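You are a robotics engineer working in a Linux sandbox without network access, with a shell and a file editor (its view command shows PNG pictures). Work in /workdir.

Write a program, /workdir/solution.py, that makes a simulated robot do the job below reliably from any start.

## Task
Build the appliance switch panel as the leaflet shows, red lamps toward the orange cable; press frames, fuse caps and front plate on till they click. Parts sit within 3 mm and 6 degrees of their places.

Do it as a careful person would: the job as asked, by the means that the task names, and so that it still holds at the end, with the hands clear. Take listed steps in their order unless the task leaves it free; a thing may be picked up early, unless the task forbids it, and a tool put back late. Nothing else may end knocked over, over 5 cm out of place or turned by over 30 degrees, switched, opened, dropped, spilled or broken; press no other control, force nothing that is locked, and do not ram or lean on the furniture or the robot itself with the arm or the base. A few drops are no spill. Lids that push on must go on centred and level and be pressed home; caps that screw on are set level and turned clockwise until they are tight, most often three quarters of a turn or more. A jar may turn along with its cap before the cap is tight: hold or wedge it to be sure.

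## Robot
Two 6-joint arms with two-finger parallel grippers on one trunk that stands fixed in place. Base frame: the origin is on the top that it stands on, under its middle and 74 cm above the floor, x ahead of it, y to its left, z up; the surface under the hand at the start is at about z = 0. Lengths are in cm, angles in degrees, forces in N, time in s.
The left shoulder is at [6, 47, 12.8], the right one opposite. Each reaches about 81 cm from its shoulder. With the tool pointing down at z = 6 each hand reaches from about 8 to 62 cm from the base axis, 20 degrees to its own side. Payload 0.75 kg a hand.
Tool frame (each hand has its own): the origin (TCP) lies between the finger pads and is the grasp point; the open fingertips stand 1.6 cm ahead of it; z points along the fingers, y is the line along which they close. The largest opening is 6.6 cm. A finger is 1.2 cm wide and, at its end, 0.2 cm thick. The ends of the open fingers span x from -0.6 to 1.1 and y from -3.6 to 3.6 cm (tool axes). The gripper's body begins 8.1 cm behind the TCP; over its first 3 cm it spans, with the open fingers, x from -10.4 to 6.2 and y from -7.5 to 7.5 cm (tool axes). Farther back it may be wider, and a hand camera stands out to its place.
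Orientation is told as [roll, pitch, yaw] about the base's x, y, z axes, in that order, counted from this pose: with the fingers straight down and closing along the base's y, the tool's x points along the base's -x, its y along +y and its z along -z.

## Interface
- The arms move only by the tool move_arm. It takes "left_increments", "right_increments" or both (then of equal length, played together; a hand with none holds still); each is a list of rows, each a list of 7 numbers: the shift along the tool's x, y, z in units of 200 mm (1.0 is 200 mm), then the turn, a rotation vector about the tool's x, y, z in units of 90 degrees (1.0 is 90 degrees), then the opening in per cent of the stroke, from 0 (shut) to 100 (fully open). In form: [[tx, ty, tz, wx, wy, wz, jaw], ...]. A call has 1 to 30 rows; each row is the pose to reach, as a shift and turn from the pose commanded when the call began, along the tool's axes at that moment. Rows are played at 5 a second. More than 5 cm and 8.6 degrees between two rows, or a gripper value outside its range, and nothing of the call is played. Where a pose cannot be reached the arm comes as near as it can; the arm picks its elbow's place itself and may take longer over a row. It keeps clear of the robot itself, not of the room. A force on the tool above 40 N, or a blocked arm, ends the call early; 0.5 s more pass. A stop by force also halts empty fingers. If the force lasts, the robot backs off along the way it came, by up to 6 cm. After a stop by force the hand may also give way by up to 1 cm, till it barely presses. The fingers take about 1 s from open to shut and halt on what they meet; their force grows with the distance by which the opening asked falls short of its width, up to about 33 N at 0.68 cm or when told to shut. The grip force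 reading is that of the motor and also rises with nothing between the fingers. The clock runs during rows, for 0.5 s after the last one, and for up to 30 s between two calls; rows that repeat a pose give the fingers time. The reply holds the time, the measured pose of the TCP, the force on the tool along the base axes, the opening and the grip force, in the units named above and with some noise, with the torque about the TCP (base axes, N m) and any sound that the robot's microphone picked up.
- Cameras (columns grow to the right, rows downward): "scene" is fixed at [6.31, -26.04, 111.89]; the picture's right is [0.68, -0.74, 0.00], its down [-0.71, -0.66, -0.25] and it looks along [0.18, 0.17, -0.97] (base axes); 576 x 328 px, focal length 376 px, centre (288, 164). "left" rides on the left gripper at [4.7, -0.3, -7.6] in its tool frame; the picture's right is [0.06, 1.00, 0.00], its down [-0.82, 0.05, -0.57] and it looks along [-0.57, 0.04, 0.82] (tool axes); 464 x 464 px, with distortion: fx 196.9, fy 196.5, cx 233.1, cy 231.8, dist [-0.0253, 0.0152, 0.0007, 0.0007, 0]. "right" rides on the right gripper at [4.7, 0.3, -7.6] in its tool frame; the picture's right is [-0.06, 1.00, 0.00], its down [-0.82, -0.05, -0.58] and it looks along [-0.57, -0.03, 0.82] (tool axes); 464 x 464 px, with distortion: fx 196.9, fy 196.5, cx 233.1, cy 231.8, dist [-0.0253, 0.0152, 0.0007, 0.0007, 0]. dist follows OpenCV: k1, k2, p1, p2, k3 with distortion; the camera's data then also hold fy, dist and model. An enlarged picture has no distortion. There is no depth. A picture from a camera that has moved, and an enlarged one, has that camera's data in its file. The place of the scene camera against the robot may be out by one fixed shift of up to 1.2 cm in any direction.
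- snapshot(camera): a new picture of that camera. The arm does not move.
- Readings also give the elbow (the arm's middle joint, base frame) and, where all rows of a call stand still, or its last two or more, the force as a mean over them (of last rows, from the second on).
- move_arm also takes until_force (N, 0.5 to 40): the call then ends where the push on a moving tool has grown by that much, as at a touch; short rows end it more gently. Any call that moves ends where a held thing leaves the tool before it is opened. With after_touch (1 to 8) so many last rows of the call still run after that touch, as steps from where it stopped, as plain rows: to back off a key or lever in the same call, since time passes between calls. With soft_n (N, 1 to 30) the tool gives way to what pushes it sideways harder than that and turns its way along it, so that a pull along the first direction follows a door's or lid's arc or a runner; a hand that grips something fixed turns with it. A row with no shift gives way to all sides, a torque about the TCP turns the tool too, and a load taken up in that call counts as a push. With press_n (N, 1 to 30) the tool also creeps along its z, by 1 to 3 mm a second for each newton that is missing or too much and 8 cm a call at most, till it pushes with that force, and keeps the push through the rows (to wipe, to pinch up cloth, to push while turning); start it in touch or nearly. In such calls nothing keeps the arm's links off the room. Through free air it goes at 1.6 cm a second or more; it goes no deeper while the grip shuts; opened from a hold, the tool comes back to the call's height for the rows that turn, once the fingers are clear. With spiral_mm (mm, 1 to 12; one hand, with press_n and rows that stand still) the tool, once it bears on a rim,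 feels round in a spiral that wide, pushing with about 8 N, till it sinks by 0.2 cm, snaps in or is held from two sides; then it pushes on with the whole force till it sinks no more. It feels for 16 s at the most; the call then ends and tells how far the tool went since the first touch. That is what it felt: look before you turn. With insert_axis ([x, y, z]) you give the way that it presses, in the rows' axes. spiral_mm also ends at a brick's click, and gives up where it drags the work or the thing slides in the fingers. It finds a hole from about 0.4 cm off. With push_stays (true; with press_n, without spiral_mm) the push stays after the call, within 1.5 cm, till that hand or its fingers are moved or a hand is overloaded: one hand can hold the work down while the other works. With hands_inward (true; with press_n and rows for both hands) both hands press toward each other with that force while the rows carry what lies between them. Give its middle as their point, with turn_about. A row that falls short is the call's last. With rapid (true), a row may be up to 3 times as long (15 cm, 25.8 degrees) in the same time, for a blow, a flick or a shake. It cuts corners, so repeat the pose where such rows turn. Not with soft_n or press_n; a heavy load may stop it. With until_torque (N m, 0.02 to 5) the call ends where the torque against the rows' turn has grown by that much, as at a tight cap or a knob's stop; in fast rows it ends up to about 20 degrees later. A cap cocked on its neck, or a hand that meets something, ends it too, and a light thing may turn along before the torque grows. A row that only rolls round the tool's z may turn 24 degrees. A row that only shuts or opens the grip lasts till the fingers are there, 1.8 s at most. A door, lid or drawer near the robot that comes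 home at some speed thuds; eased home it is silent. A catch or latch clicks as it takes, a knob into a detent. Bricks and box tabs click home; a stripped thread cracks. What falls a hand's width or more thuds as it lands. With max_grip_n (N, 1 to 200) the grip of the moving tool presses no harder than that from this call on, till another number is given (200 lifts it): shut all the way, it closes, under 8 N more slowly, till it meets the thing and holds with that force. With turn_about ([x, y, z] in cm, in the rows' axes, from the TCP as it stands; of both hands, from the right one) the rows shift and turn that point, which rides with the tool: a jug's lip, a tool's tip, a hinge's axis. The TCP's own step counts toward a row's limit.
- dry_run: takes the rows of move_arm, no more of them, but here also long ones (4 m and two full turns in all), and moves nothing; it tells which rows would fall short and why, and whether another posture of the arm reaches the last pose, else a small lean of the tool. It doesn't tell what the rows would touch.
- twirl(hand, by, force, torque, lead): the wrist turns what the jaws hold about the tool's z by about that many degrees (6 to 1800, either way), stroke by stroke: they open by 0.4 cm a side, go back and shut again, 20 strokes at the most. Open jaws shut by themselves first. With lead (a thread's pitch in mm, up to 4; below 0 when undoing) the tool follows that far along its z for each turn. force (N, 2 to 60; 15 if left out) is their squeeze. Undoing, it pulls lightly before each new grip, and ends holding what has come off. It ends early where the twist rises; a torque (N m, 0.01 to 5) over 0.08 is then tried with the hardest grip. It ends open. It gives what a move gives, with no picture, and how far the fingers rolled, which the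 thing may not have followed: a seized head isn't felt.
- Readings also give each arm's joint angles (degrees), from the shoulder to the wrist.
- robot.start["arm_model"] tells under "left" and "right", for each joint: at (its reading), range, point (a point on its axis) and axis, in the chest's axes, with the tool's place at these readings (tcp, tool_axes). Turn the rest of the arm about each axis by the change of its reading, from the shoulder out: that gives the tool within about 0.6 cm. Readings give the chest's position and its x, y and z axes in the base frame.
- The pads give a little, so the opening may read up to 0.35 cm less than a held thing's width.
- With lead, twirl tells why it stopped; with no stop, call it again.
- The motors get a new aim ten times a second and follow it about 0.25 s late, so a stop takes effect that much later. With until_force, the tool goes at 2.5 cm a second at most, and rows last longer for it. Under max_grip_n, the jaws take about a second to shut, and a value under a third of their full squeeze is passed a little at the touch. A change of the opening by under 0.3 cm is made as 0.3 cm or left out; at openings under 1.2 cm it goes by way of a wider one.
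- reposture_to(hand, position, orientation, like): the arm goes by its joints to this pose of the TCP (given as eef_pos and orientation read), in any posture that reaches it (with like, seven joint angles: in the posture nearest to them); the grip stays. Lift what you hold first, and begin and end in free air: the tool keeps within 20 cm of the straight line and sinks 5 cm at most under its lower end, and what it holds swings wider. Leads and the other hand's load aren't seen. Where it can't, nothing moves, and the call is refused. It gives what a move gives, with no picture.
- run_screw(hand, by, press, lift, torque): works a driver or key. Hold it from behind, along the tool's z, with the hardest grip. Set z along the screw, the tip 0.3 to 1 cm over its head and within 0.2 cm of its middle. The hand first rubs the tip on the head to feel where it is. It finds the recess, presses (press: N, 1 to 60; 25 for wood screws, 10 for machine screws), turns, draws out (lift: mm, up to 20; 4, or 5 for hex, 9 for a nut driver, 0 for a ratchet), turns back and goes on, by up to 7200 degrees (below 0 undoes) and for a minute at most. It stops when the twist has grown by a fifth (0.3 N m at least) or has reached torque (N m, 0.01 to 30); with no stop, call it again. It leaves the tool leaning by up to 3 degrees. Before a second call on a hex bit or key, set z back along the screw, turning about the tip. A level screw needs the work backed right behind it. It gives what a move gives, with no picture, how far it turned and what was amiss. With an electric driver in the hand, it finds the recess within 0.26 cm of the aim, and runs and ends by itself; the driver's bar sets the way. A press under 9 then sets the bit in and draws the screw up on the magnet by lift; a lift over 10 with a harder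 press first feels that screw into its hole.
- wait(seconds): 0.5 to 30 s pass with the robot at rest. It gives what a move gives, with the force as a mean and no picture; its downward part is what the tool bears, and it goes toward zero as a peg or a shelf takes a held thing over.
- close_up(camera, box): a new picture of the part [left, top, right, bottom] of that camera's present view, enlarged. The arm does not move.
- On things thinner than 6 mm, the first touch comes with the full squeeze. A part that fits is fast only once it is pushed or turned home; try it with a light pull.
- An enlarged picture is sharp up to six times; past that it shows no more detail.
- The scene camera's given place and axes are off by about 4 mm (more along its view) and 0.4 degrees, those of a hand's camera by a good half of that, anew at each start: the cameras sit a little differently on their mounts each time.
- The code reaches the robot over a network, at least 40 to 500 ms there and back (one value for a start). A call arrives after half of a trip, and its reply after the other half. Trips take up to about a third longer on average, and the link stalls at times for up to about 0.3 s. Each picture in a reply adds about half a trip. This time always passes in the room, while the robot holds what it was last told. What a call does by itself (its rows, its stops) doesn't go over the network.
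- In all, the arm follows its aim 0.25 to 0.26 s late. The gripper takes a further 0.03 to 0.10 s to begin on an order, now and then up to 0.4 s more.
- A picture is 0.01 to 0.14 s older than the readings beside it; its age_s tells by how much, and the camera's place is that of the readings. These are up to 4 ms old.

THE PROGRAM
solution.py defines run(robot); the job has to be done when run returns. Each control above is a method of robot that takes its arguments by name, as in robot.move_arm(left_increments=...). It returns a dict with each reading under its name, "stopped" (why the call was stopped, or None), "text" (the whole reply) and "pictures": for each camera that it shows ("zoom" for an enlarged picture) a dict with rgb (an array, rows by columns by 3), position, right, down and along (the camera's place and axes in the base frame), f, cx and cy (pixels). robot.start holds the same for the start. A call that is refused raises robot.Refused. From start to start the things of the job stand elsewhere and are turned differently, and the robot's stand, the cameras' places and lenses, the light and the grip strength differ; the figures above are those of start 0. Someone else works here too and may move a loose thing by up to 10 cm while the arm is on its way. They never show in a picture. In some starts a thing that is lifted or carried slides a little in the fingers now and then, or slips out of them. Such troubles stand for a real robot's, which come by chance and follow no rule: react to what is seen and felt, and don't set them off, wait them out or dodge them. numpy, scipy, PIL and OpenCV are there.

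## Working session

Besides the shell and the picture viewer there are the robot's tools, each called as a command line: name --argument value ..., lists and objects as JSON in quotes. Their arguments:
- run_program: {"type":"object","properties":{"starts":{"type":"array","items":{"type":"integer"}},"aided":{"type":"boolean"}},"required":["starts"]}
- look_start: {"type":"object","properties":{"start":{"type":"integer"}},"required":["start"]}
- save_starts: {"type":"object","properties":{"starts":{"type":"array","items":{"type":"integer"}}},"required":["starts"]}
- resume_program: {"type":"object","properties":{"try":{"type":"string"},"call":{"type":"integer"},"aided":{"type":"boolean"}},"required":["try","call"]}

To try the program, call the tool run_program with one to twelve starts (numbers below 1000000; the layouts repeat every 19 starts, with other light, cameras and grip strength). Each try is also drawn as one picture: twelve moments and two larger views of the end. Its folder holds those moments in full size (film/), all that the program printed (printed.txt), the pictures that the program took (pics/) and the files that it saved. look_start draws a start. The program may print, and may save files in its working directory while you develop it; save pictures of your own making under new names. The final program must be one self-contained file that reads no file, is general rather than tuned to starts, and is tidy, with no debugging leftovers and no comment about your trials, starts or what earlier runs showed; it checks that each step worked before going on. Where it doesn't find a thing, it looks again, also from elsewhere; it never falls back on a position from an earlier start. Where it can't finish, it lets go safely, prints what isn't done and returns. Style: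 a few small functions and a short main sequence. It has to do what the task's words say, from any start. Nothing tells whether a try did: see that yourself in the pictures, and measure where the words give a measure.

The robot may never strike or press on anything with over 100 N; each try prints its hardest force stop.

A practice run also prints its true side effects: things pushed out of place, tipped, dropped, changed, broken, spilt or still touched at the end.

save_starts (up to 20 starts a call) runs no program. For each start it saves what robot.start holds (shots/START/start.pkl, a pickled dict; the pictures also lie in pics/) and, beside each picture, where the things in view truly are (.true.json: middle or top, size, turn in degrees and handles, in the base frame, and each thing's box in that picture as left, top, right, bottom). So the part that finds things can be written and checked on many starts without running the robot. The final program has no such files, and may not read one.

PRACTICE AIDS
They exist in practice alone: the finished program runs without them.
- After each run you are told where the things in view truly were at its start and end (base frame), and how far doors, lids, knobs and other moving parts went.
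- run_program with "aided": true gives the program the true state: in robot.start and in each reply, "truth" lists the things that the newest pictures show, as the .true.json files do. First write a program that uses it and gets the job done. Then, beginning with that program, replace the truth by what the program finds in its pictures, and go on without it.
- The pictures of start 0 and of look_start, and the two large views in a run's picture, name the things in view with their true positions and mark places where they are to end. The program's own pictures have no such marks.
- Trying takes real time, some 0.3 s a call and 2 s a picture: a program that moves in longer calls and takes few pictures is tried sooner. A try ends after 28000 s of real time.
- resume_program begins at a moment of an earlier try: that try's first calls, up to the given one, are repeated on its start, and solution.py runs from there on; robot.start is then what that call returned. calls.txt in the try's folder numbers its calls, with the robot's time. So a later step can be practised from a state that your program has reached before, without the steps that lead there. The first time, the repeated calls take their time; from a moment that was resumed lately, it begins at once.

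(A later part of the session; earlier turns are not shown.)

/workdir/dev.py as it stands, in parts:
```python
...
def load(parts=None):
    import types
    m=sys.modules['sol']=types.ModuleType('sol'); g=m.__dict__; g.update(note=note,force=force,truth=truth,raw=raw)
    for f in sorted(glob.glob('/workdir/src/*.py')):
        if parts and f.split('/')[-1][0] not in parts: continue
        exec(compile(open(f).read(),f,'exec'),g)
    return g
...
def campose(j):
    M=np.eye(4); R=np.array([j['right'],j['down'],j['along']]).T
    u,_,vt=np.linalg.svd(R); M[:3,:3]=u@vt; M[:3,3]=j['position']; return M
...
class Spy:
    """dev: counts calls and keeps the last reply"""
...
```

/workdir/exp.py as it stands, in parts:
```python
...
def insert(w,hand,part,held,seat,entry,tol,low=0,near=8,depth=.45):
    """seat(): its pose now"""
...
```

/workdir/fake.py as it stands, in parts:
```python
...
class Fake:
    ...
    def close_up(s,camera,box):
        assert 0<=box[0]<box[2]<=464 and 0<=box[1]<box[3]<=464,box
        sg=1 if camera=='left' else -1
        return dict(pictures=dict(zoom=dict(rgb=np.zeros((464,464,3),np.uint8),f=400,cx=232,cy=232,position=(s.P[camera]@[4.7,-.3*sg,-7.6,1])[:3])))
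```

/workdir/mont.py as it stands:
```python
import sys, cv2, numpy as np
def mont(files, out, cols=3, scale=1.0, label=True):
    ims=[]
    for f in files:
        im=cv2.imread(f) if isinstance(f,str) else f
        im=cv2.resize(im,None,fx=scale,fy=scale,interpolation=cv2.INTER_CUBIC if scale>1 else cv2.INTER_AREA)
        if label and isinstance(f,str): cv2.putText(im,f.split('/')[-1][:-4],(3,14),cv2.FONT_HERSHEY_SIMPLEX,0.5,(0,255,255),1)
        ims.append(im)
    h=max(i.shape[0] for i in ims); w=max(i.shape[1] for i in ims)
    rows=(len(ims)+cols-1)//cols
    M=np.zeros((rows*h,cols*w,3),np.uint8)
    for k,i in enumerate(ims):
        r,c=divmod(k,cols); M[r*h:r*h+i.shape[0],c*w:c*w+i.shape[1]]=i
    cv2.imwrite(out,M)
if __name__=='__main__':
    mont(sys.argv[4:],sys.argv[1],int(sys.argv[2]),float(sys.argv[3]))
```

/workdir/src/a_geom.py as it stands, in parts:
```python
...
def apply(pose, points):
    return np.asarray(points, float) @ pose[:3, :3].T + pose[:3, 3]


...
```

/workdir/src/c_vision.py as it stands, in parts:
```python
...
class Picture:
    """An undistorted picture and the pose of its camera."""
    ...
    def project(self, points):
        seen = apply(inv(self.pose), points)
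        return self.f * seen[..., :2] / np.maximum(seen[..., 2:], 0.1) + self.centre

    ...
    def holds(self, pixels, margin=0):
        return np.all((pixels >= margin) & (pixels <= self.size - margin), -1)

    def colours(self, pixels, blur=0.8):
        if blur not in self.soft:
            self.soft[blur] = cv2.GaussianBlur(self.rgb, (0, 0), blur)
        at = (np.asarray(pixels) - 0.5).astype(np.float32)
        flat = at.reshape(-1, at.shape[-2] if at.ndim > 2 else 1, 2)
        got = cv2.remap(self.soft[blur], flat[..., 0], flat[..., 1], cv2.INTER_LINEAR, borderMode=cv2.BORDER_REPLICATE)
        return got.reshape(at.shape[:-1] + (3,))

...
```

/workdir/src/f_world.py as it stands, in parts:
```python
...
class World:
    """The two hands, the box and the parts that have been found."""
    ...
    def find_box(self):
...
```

View /workdir/pics/m.png

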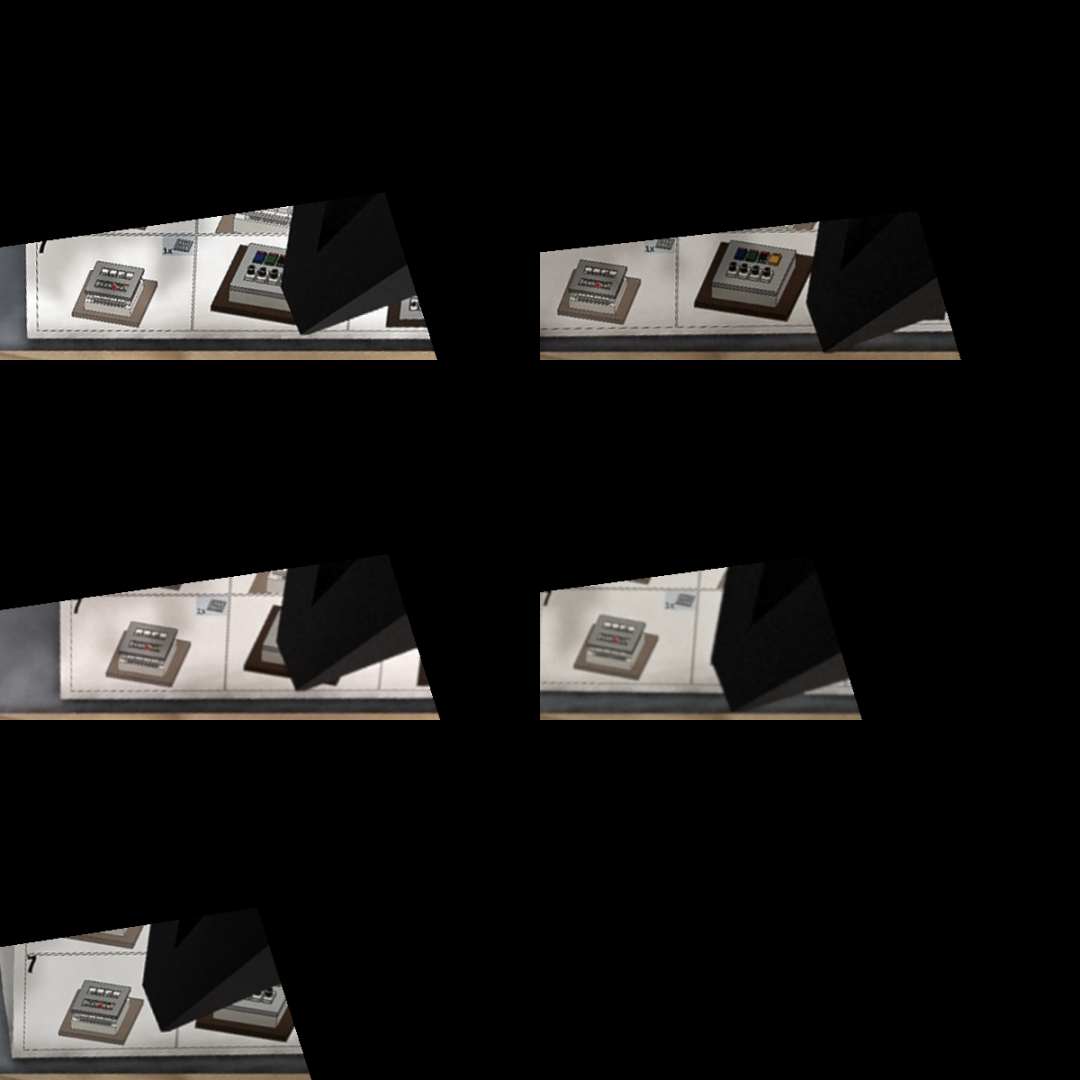

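```bash
cd /workdir && cp solution.py harness.py && cat > solution.py <<'E'
import sys; sys.path.insert(0,'/workdir')
from dev import *
g=load(); globals().update({k:v for k,v in g.items() if k[0]!='_'}); cv2.setNumThreads(1)
def run(robot):
    w=World(Spy(robot)); w.find_box(); w.use(None); B=w.box.pose
    s=robot.start['pictures']['scene']; p=Picture(s,campose(s))
    u,v=np.meshgrid(np.linspace(23,-23,900),np.linspace(30,0,700)); P=apply(B,np.stack([18.0+.79*v,u,v-6.65],-1)); px=p.project(P).reshape(-1,2)
    lo,hi=np.clip(px.min(0),0,None),np.minimum(px.max(0),p.size); out=np.zeros((700,900,3))
    for i in range(2):
        for j in range(2):
            a=lo+(hi-lo)*[i,j]/2; z=robot.close_up(camera='scene',box=[int(x) for x in (*a,*(a+(hi-lo)/2+2).clip(0,p.size))])['pictures']['zoom']
            q=Picture(z,campose(z)); x=q.project(P); m=q.holds(x,1); out[m]=q.colours(x,.3)[m]
    cv2.imwrite('leaf.png',(out[:,:,::-1]*255).astype(np.uint8))
E
```

```text
(no output)
```

run_program --starts '[33,35,36,37]'

```text
start 33: the program ran to its end; ended at 11 s after 8 calls; force stops 0; side effects: none; picture: runs/028_start33/film.png
truly, at the start (base frame, cm): fridge switch module middle [16.0, 22.9, 1.9], turned 111.0 degrees; fuse module middle [34.3, -14.0, 3.3], turned -86.0 degrees; cartridge fuse middle [23.0, -15.1, 2.5], turned -90.0 degrees; hood switch module middle [23.2, 33.0, 3.1], turned -159.0 degrees; fuse module middle [33.9, -19.6, 3.3], turned -89.0 degrees; cartridge fuse middle [23.0, -22.3, 2.5], turned -90.0 degrees; washer switch module middle [28.3, 24.5, 3.1], turned 154.0 degrees; fuse module middle [34.3, -25.2, 3.3], turned -92.0 degrees; cartridge fuse middle [23.0, -18.7, 2.5], turned -90.0 degrees; hob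 switch module middle [16.2, 7.8, 1.9], turned 101.0 degrees; fuse module middle [49.0, -22.1, 3.3], turned -82.0 degrees; cartridge fuse middle [23.0, -25.9, 2.5], turned -90.0 degrees; grid frame middle [45.5, 22.0, 2.3], turned -90.0 degrees; grid frame middle [36.7, 22.0, 2.3], turned -90.0 degrees; fuse cap middle [26.2, -12.2, 2.1], turned 2.0 degrees; fuse cap middle [27.7, -19.2, 2.1], turned -90.0 degrees
truly, at the end (base frame, cm): fridge switch module middle [16.0, 22.9, 1.9], turned 111.0 degrees; fuse module middle [34.3, -14.0, 3.3], turned -86.0 degrees; cartridge fuse middle [23.0, -15.1, 2.5], turned -90.0 degrees; hood switch module middle [23.2, 33.0, 3.1], turned -159.0 degrees; fuse module middle [33.9, -19.6, 3.3], turned -89.0 degrees; cartridge fuse middle [23.0, -22.3, 2.5], turned -90.0 degrees; washer switch module middle [28.3, 24.5, 3.1], turned 154.0 degrees; fuse module middle [34.3, -25.2, 3.3], turned -92.0 degrees; cartridge fuse middle [23.0, -18.7, 2.5], turned -90.0 degrees; hob switch module middle [16.2, 7.8, 1.9], turned 101.0 degrees; fuse module middle [49.0, -22.1, 3.3], turned -82.0 degrees; cartridge fuse middle [23.0, -25.9, 2.5], turned -90.0 degrees; grid frame middle [45.5, 22.0, 2.3], turned -90.0 degrees; grid frame middle [36.7, 22.0, 2.3], turned -90.0 degrees; fuse cap middle [26.2, -12.2, 2.1], turned 2.0 degrees; fuse cap middle [27.7, -19.2, 2.1], turned -90.0 degrees

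start 35: the program ran to its end; ended at 10 s after 8 calls; force stops 0; side effects: none; picture: runs/028_start35/film.png
truly, at the start (base frame, cm): fridge switch module middle [15.4, -6.9, 1.2], turned 29.0 degrees; fuse module middle [45.8, -21.8, 3.3], turned 80.0 degrees; cartridge fuse middle [23.0, -15.1, 2.5], turned -90.0 degrees; hood switch module middle [16.9, 34.3, 1.9], turned 78.0 degrees; fuse module middle [39.8, -21.4, 3.3], turned 0.0 degrees; washer switch module middle [15.7, 9.9, 1.2], turned -35.0 degrees; fuse module middle [34.8, -28.5, 3.3], turned -2.0 degrees; cartridge fuse middle [23.0, -18.7, 2.5], turned -90.0 degrees; hob switch module middle [17.7, 26.9, 2.4], turned -90.0 degrees; fuse module middle [31.1, -37.5, 3.3], turned -158.0 degrees; grid frame middle [45.5, 22.0, 2.3], turned -90.0 degrees; grid frame middle [36.7, 22.0, 2.3], turned -90.0 degrees; fuse cap middle [27.7, -14.0, 2.1], turned -90.0 degrees; fuse cap middle [27.7, -19.2, 2.1], turned -90.0 degrees; fuse cap middle [27.7, -24.4, 2.1], turned -90.0 degrees; fuse cap middle [28.4, -28.0, 2.1], turned 42.0 degrees
truly, at the end (base frame, cm): fridge switch module middle [15.4, -6.9, 1.2], turned 29.0 degrees; fuse module middle [45.8, -21.8, 3.3], turned 80.0 degrees; cartridge fuse middle [23.0, -15.1, 2.5], turned -90.0 degrees; hood switch module middle [16.9, 34.3, 1.9], turned 78.0 degrees; fuse module middle [39.8, -21.4, 3.3], turned 0.0 degrees; cartridge fuse middle [23.0, -22.3, 2.5], turned -90.0 degrees; washer switch module middle [15.7, 9.9, 1.2], turned -35.0 degrees; fuse module middle [34.8, -28.5, 3.3], turned -2.0 degrees; cartridge fuse middle [23.0, -18.7, 2.5], turned -90.0 degrees; hob switch module middle [17.7,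 26.9, 2.4], turned -90.0 degrees; fuse module middle [31.1, -37.5, 3.3], turned -158.0 degrees; cartridge fuse middle [23.0, -25.9, 2.5], turned -90.0 degrees; grid frame middle [45.5, 22.0, 2.3], turned -90.0 degrees; grid frame middle [36.7, 22.0, 2.3], turned -90.0 degrees; fuse cap middle [27.7, -14.0, 2.1], turned -90.0 degrees; fuse cap middle [27.7, -19.2, 2.1], turned -90.0 degrees

start 36: the program ran to its end; ended at 11 s after 8 calls; force stops 0; side effects: none; picture: runs/028_start36/film.png
truly, at the start (base frame, cm): fridge switch module middle [16.3, 11.7, 1.9], turned -144.0 degrees; fuse module middle [34.3, -24.0, 3.3], turned -86.0 degrees; cartridge fuse middle [23.0, -25.1, 2.5], turned -90.0 degrees; hood switch module middle [26.7, 28.0, 3.1], turned -35.0 degrees; fuse module middle [35.1, -33.8, 3.3], turned 11.0 degrees; cartridge fuse middle [23.0, -32.3, 2.5], turned -90.0 degrees; washer switch module middle [29.7, 14.0, 3.1], turned 11.0 degrees; fuse module middle [33.5, -48.7, 3.3], turned -87.0 degrees; cartridge fuse middle [23.0, -28.7, 2.5], turned -90.0 degrees; hob switch module middle [15.9, -2.7, 1.2], turned -55.0 degrees; fuse module middle [32.6, -42.3, 3.3], turned 44.0 degrees; cartridge fuse middle [23.0, -35.9, 2.5], turned -90.0 degrees; grid frame middle [45.5, 12.0, 2.3], turned -90.0 degrees; grid frame middle [36.7, 12.0, 2.3], turned -90.0 degrees; fuse cap middle [27.7, -24.0, 2.1], turned -90.0 degrees; fuse cap middle [27.7, -29.2, 2.1], turned -90.0 degrees
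truly, at the end (base frame, cm): fridge switch module middle [16.3, 11.7, 1.9], turned -144.0 degrees; fuse module middle [34.3, -24.0, 3.3], turned -86.0 degrees; cartridge fuse middle [23.0, -25.1, 2.5], turned -90.0 degrees; hood switch module middle [26.7, 28.0, 3.1], turned -35.0 degrees; fuse module middle [35.1, -33.8, 3.3], turned 11.0 degrees; cartridge fuse middle [23.0, -32.3, 2.5], turned -90.0 degrees; washer switch module middle [29.7, 14.0, 3.1], turned 11.0 degrees; fuse module middle [33.5, -48.7, 3.3], turned -87.0 degrees; cartridge fuse middle [23.0, -28.7, 2.5], turned -90.0 degrees; hob switch module middle [15.9, -2.7, 1.2], turned -55.0 degrees; fuse module middle [32.6, -42.3, 3.3], turned 44.0 degrees; cartridge fuse middle [23.0, -35.9, 2.5], turned -90.0 degrees; grid frame middle [45.5, 12.0, 2.3], turned -90.0 degrees; grid frame middle [36.7, 12.0, 2.3], turned -90.0 degrees; fuse cap middle [27.7, -24.0, 2.1], turned -90.0 degrees; fuse cap middle [27.7, -29.2, 2.1], turned -90.0 degrees

start 37: the program ran to its end; ended at 12 s after 8 calls; force stops 0; side effects: none; picture: runs/028_start37/film.png
truly, at the start (base frame, cm): fridge switch module middle [15.0, -0.3, 1.9], turned -164.0 degrees; fuse module middle [36.4, -24.6, 3.3], turned -118.0 degrees; cartridge fuse middle [23.0, -25.1, 2.5], turned -90.0 degrees; hood switch module middle [30.0, 30.0, 3.1], turned -11.0 degrees; fuse module middle [33.9, -29.6, 3.3], turned -89.0 degrees; cartridge fuse middle [23.0, -32.3, 2.5], turned -90.0 degrees; washer switch module middle [21.7, 6.8, 3.1], turned 74.0 degrees; fuse module middle [34.3, -35.2, 3.3], turned -92.0 degrees; cartridge fuse middle [23.0, -28.7, 2.5], turned -90.0 degrees; hob switch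 module middle [14.6, 25.7, 1.2], turned 17.0 degrees; fuse module middle [31.4, -44.7, 3.3], turned -31.0 degrees; cartridge fuse middle [23.0, -35.9, 2.5], turned -90.0 degrees; grid frame middle [45.5, 12.0, 2.3], turned -90.0 degrees; grid frame middle [36.7, 12.0, 2.3], turned -90.0 degrees; fuse cap middle [27.7, -24.0, 2.1], turned -90.0 degrees; fuse cap middle [27.7, -29.2, 2.1], turned -90.0 degrees
truly, at the end (base frame, cm): fridge switch module middle [15.0, -0.3, 1.9], turned -164.0 degrees; fuse module middle [36.4, -24.6, 3.3], turned -118.0 degrees; cartridge fuse middle [23.0, -25.1, 2.5], turned -90.0 degrees; hood switch module middle [30.0, 30.0, 3.1], turned -11.0 degrees; fuse module middle [33.9, -29.6, 3.3], turned -89.0 degrees; cartridge fuse middle [23.0, -32.3, 2.5], turned -90.0 degrees; washer switch module middle [21.7, 6.8, 3.1], turned 74.0 degrees; fuse module middle [34.3, -35.2, 3.3], turned -92.0 degrees; cartridge fuse middle [23.0, -28.7, 2.5], turned -90.0 degrees; hob switch module middle [14.6, 25.7, 1.2], turned 17.0 degrees; fuse module middle [31.4, -44.7, 3.3], turned -31.0 degrees; cartridge fuse middle [23.0, -35.9, 2.5], turned -90.0 degrees; grid frame middle [45.5, 12.0, 2.3], turned -90.0 degrees; grid frame middle [36.7, 12.0, 2.3], turned -90.0 degrees; fuse cap middle [27.7, -24.0, 2.1], turned -90.0 degrees; fuse cap middle [27.7, -29.2, 2.1], turned -90.0 degrees
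```

```bash
cd /workdir && cp harness.py solution.py && python3 -c "
from mont import mont
import cv2,glob
mont([cv2.imread(f) for f in sorted(glob.glob('runs/028*/leaf.png'))],'pics/m.png',2,.72)"
```

```text
(no output)
```

View /workdir/pics/m.png

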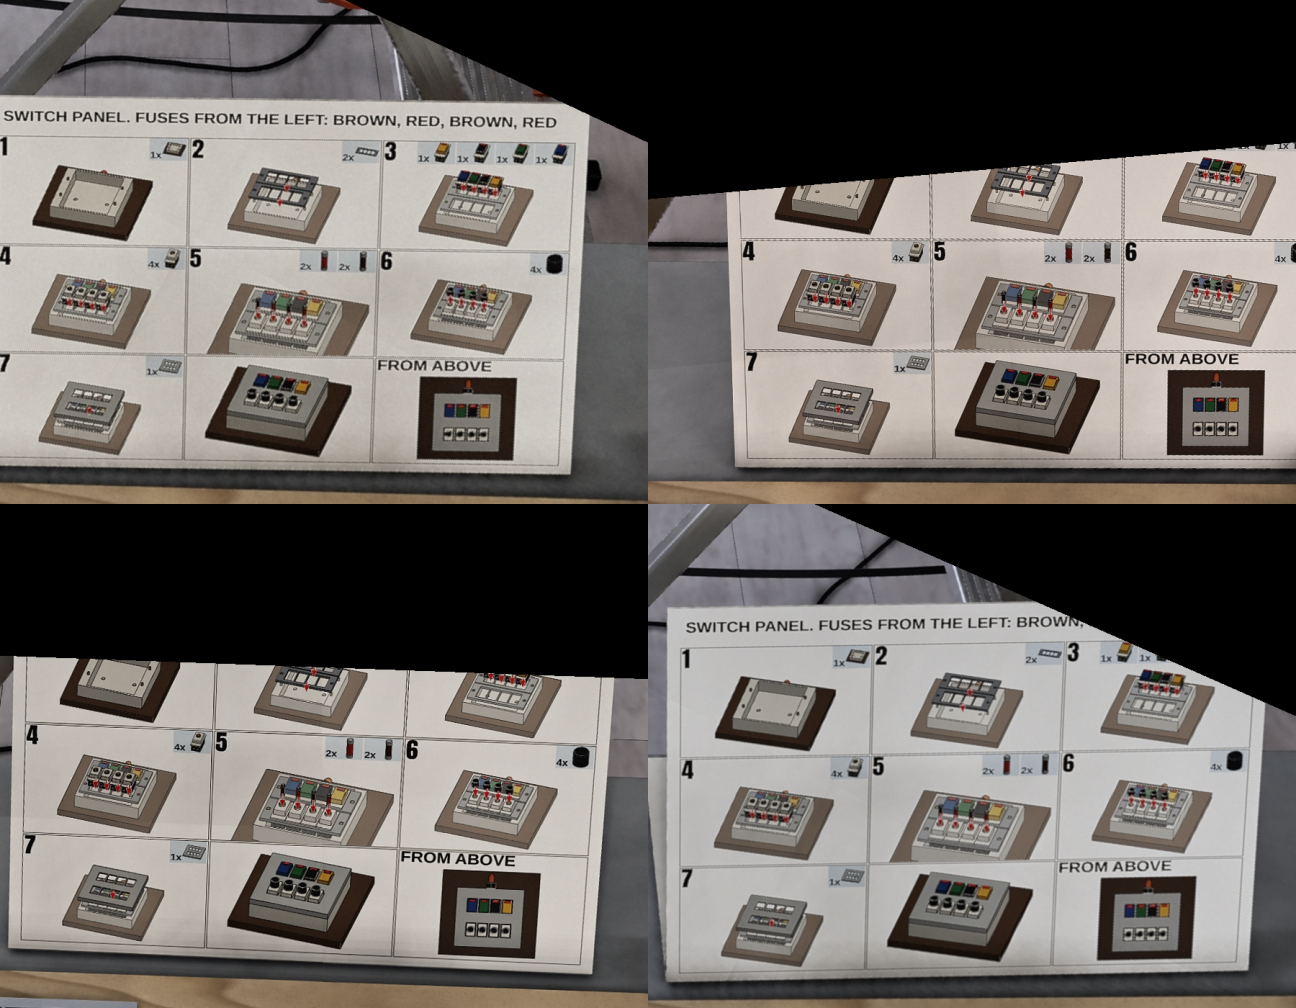

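```bash
cd /workdir && cat > mg.py <<'E'
"""dev: margins of the checks"""
import sys,re,glob,numpy as np,collections
np.set_printoptions(precision=2,suppress=True,linewidth=200)
D=collections.defaultdict(list); num=lambda s:[float(x) for x in re.findall(r'-?\d+\.?\d*',s)]
for f in sorted(glob.glob('runs/'+sys.argv[1]+'/log.txt')):
    st=f.split('start')[1].split('/')[0]; kind=None; nrec=0; scans=0; last=None
    for l in open(f):
        tag=st+(l[l.rindex('#'):].strip() if '#' in l else '')
        if l.startswith('PLAN'): kind=re.search(r'(frame|switch|module|fuse|cap|plate) at',l)[1]; nrec=0
        if l.startswith('scan') and not kind: scans+=1
        if l.startswith('saved s0'): D['-scans'].append((-scans,st))
        if l.startswith('calibrate'): D['calib'].append((num(l)[-1],st))
        if l.startswith('fingers'): D['fingers'].append((num(l)[0],st))
        if l.startswith('recognise'):
            p,s=num(l)[-3:-1]; q=(p+s)/2-max(.45-s,0); nrec+=1
            if kind and nrec==1: D['rec1'].append((q,tag+kind))
            if kind and nrec==2: D['rec2'].append((q,tag+kind))
            if not kind and q>.6: D['scan ok'].append((q,tag))
            if not kind and q<=.6: D['-scan no'].append((-q,tag))
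        if l.startswith('panel'): v=num(l.replace('float64','')); D['panel'].append((max(v[:2]),tag)); D['-panel move'].append((-np.hypot(*v[3:5]),tag))
        if l.startswith('shut'): v=num(l); D['-shut miss'].append((-np.linalg.norm(v[1:]),st+kind))
        if l.startswith('seated'): v=num(l); D['seated '+kind].append((max(v[0],v[7]*('AWAY' in l)),tag))
        if l.startswith('   press'): last=num(l)[0]
        if l.startswith('click'): D['-click '+kind].append((-last,st))
        if l.startswith(('felt','seen')): v=num(l); D['-'+l[:4]+' xy'].append((-np.hypot(*v[:2]),st+kind)); D['-'+l[:4]+' z'].append((-v[2],st+kind))
        if l.startswith('over'): v=num(l); D['-over xy'].append((-np.hypot(*v[:2]),st+kind))
        if l.startswith('peck'): D['pecks '+kind].append((1,''))
        if l.startswith('felt'): D['felts '+kind].append((1,''))
print({k:len(v) for k,v in D.items() if k[:5] in('pecks','felts')})
for k,v in sorted(D.items()):
    if k[:5] not in('pecks','felts'): v.sort(); print(k.strip('-'),len(v),f'med {abs(v[len(v)//2][0]):.2f}:',' '.join(f'{abs(a):.2f}({t})' for a,t in v[:5]))
E
python3 mg.py '027*'
```

```text
{'pecks frame': 25, 'felts frame': 6, 'pecks switch': 48, 'felts switch': 10, 'pecks module': 48, 'pecks fuse': 47, 'felts fuse': 13, 'felts module': 19, 'pecks cap': 44, 'felts cap': 4}
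click cap 43 med 12.00: 18.00(23) 18.00(27) 18.00(27) 15.00(22) 15.00(23)
click frame 24 med 18.00: 21.00(22) 21.00(27) 21.00(30) 21.00(30) 21.00(35)
click plate 11 med 18.00: 21.00(20) 21.00(21) 21.00(23) 21.00(36) 18.00(22)
felt xy 52 med 0.14: 0.65(19fuse) 0.54(30cap) 0.50(22fuse) 0.49(35fuse) 0.44(27fuse)
felt z 52 med 0.03: 0.50(19fuse) 0.42(33frame) 0.20(21cap) 0.15(33module) 0.12(21switch)
over xy 234 med 0.05: 0.34(27module) 0.18(33fuse) 0.17(30switch) 0.15(22module) 0.15(33fuse)
panel move 538 med 0.04: 0.29(35#57) 0.29(20#57) 0.28(27#67) 0.28(19#43) 0.27(37#52)
scan no 111 med 0.10: 0.49(20#4) 0.47(36#18) 0.42(37#25) 0.42(37#6) 0.40(20#26)
scans 12 med 7.00: 10.00(27) 10.00(35) 8.00(19) 7.00(20) 7.00(21)
shut miss 230 med 0.13: 0.56(35switch) 0.43(21fuse) 0.39(33cap) 0.34(25plate) 0.32(33cap)
calib 120 med 0.82: 0.66(36) 0.70(27) 0.70(37) 0.72(25) 0.73(35)
fingers 24 med 0.73: 0.68(23) 0.69(21) 0.69(33) 0.71(19) 0.71(25)
panel 538 med 0.59: 0.45(19#97) 0.45(27#181) 0.46(21#61) 0.46(27#120) 0.46(27#210)
rec1 246 med 0.74: 0.45(27#164cap) 0.39(30#84switch) 0.58(30#71switch) 0.58(23#130fuse) 0.59(25#120fuse)
rec2 233 med 0.68: 0.09(19#204fuse) 0.42(25#73switch) 0.50(36#74switch) 0.52(21#65switch) 0.55(20#101module)
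scan ok 228 med 0.81: 0.62(27#43) 0.64(25#5) 0.66(21#7) 0.68(21#3) 0.68(35#39)
seated cap 43 med 0.66: 0.55(37#182) 0.57(22#175) 0.59(20#183) 0.59(23#191) 0.59(27#183)
seated frame 25 med 0.42: 0.32(21#53) 0.33(23#51) 0.34(22#51) 0.34(27#60) 0.34(37#53)
seated fuse 50 med 0.68: 0.19(19#148) 0.25(19#150) 0.39(19#152) 0.54(27#155) 0.55(27#163)
seated module 48 med 0.68: 0.58(21#111) 0.58(23#121) 0.59(20#107) 0.60(35#118) 0.61(35#110)
seated plate 11 med 0.84: 0.79(22#195) 0.81(20#194) 0.81(27#212) 0.81(36#196) 0.83(21#196)
seated switch 48 med 0.72: 0.59(23#89) 0.62(27#98) 0.64(27#77) 0.64(36#64) 0.65(19#70)
```

```bash
cd /workdir; ls; wc -l src/*.py; cat solution.py; cat resume.txt; ls hook.py; cat dev.py
```

```text
__pycache__
dev.py
dims.py
exp.py
fake.py
flow.py
harness.py
held.py
mg.py
mont.py
nv.py
old
pics
pk.py
pr.py
rb.py
resume.txt
runs
shots
slides.py
sm.sh
solution.py
src
start0
stiff.py
truth.pkl
truth_all.txt
  101 src/a_geom.py
   57 src/b_models.py
  205 src/c_vision.py
  219 src/d_arm.py
  142 src/e_spot.py
  221 src/f_world.py
   54 src/g_grips.py
  100 src/h_plan.py
  273 src/i_job.py
 1372 total
import sys; sys.path.insert(0,'/workdir')
import os; os.environ['OMP_NUM_THREADS']='1'; os.environ['OPENBLAS_NUM_THREADS']='1'
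from dev import *
g=load(); globals().update({k:v for k,v in g.items() if k[0]!='_'}); cv2.setNumThreads(1)
import traceback
RESUME=open('/workdir/resume.txt').read().split()
def run(robot):
    try:
        if RESUME: w,first=restore(g,robot,'/workdir/runs/'+RESUME[0])
        else:
            w,first=World(Spy(robot)),0; w.find_box(); w.calibrate(); w.survey(); note('missing',[k.name for k in w.missing()])
        if os.path.exists('/workdir/hook.py'): exec(open('/workdir/hook.py').read(),dict(g,g=g,w=w))
        try:
            for k in range(first,len(LEAFLET)):
                save(w,f's{k}',k); fill(w,LEAFLET[k])
            save(w,'end',len(LEAFLET)); note('DONE')
        except Stuck as e:
            note('STUCK',LEAFLET[k].name,e); free_hand(w)
        w.use(None)
    except Exception:
        note('CRASH',traceback.format_exc()); print('crash',traceback.format_exc()[-200:])
import sys, glob, json, pickle, time
import cv2, numpy as np
np.set_printoptions(precision=2,suppress=True,linewidth=200)
def load(parts=None):
    import types
    m=sys.modules['sol']=types.ModuleType('sol'); g=m.__dict__; g.update(note=note,force=force,truth=truth,raw=raw)
    for f in sorted(glob.glob('/workdir/src/*.py')):
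        if parts and f.split('/')[-1][0] not in parts: continue
        exec(compile(open(f).read(),f,'exec'),g)
    return g
def shot(path):
    j=json.load(open(path[:-4]+'.json')); j['rgb']=cv2.imread(path)[:,:,::-1].copy()
    return j
def campose(j):
    M=np.eye(4); R=np.array([j['right'],j['down'],j['along']]).T
    u,_,vt=np.linalg.svd(R); M[:3,:3]=u@vt; M[:3,3]=j['position']; return M
def draw(g,pic,items,others=(),scale=1,step=5):
    im=np.ascontiguousarray((pic.rgb[:,:,::-1]*255).astype(np.uint8))
    if scale!=1: im=cv2.resize(im,None,fx=scale,fy=scale,interpolation=cv2.INTER_CUBIC)
    for shape,pose in items:
        e=g['outline'](pic,shape,pose,others,step)
        if not len(e[0]): continue
        px,ac,found,w=g['matches'](pic,pose,e,2)
        for p,f,ww in zip(px,found,w):
            c=(0,255,0) if abs(f)<1.3 and ww>0.1 else (0,0,255)
            cv2.circle(im,tuple(np.rint((p*scale-0.5)*16).astype(int).tolist()),16,c,-1,cv2.LINE_AA,4)
    return im

NOTES=[]
def note(*a,**k):
    """dev log: text to log.txt, pictures to notes/"""
    import os
    txt=' '.join(str(np.round(x,2)) if isinstance(x,(np.ndarray,np.floating,float)) else str(x) for x in a)
    if 'picture' in k:
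        p=k.pop('picture'); os.makedirs('notes',exist_ok=True); n=len(os.listdir('notes'))
        k.update(jpg=cv2.imencode('.png',(p.rgb*255+.5).astype(np.uint8))[1],f=p.f,cx=p.centre[0],cy=p.centre[1],pose=p.pose,text=txt)
        pickle.dump(k,open(f'notes/{n:03d}.pkl','wb')); txt+=f' #{n}'
    open('log.txt','a').write(txt+'\n')
def getnote(g,run,n):
    k=pickle.load(open(f'{run}/notes/{n:03d}.pkl','rb')); k['rgb']=cv2.imdecode(k['jpg'],1)
    return g['Picture'](k,k['pose']),k

def raw(hand,r): open('raw.txt','a').write(json.dumps([hand.name,list(hand.aim),list(hand.joints),r.get(hand.name+'_mean force',r[hand.name+'_contact_force']),r[hand.name+'_wrist_torque']])+'\n')
def force(hand): return np.array(hand.robot.last[hand.name+'_contact_force'])
def truth(hand,point,r=3):
    T=hand.robot.truth or []; out=[]
    for t in T:
        at=t.get('centre',t.get('middle',t.get('top')))
        if at is not None and np.linalg.norm(np.array(at)-point)<r: out.append((t["name"][:11],at,t.get("yaw"),t.get("tilt")))
    return out
class Spy:
    """dev: counts calls and keeps the last reply"""
    def __init__(s,robot,n=0): s.robot=robot; s.n=n; s.start=robot.start; s.Refused=robot.Refused; s.last=None; s.truth=None
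    def __getattr__(s,name):
        f=getattr(s.robot,name)
        def call(**k):
            r=f(**k); s.n+=1; s.truth=r.get('truth',s.truth)
            if name!='close_up':
                s.last=r
                if r.get('stopped') or 'heard' in r['text'] or 'press_n' in k: note(f'  [{s.n}]',name,'spiral' if 'press_n' in k else '',r['time'],'|',' / '.join(l for l in r['text'].split('\n') if not l.startswith(('left_','right_','chest','time','left joints','right joints')))[:260])
            return r
        return call
class _P(pickle.Pickler):
    def persistent_id(s,o):
        if isinstance(o,Spy): return ('robot',)
        if type(o).__name__=='Kind': return ('kind',o.name)
def save(w,name,extra=None):
    spy=w.hands[0].robot
    _P(open(name+'.pkl','wb')).dump((spy.n,w,extra)); note('saved',name,'at call',spy.n,'t',spy.last and spy.last['time'],'cpu',round(time.process_time()))
def restore(g,robot,path):
    spy=Spy(robot)
    class U(pickle.Unpickler):
        def persistent_load(s,p): return spy if p[0]=='robot' else g['KINDS'][p[1]]
    spy.n,w,extra=U(open(path,'rb')).load(); spy.last=robot.start
    return w,extrals: cannot access 'hook.py': No such file or directory
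```

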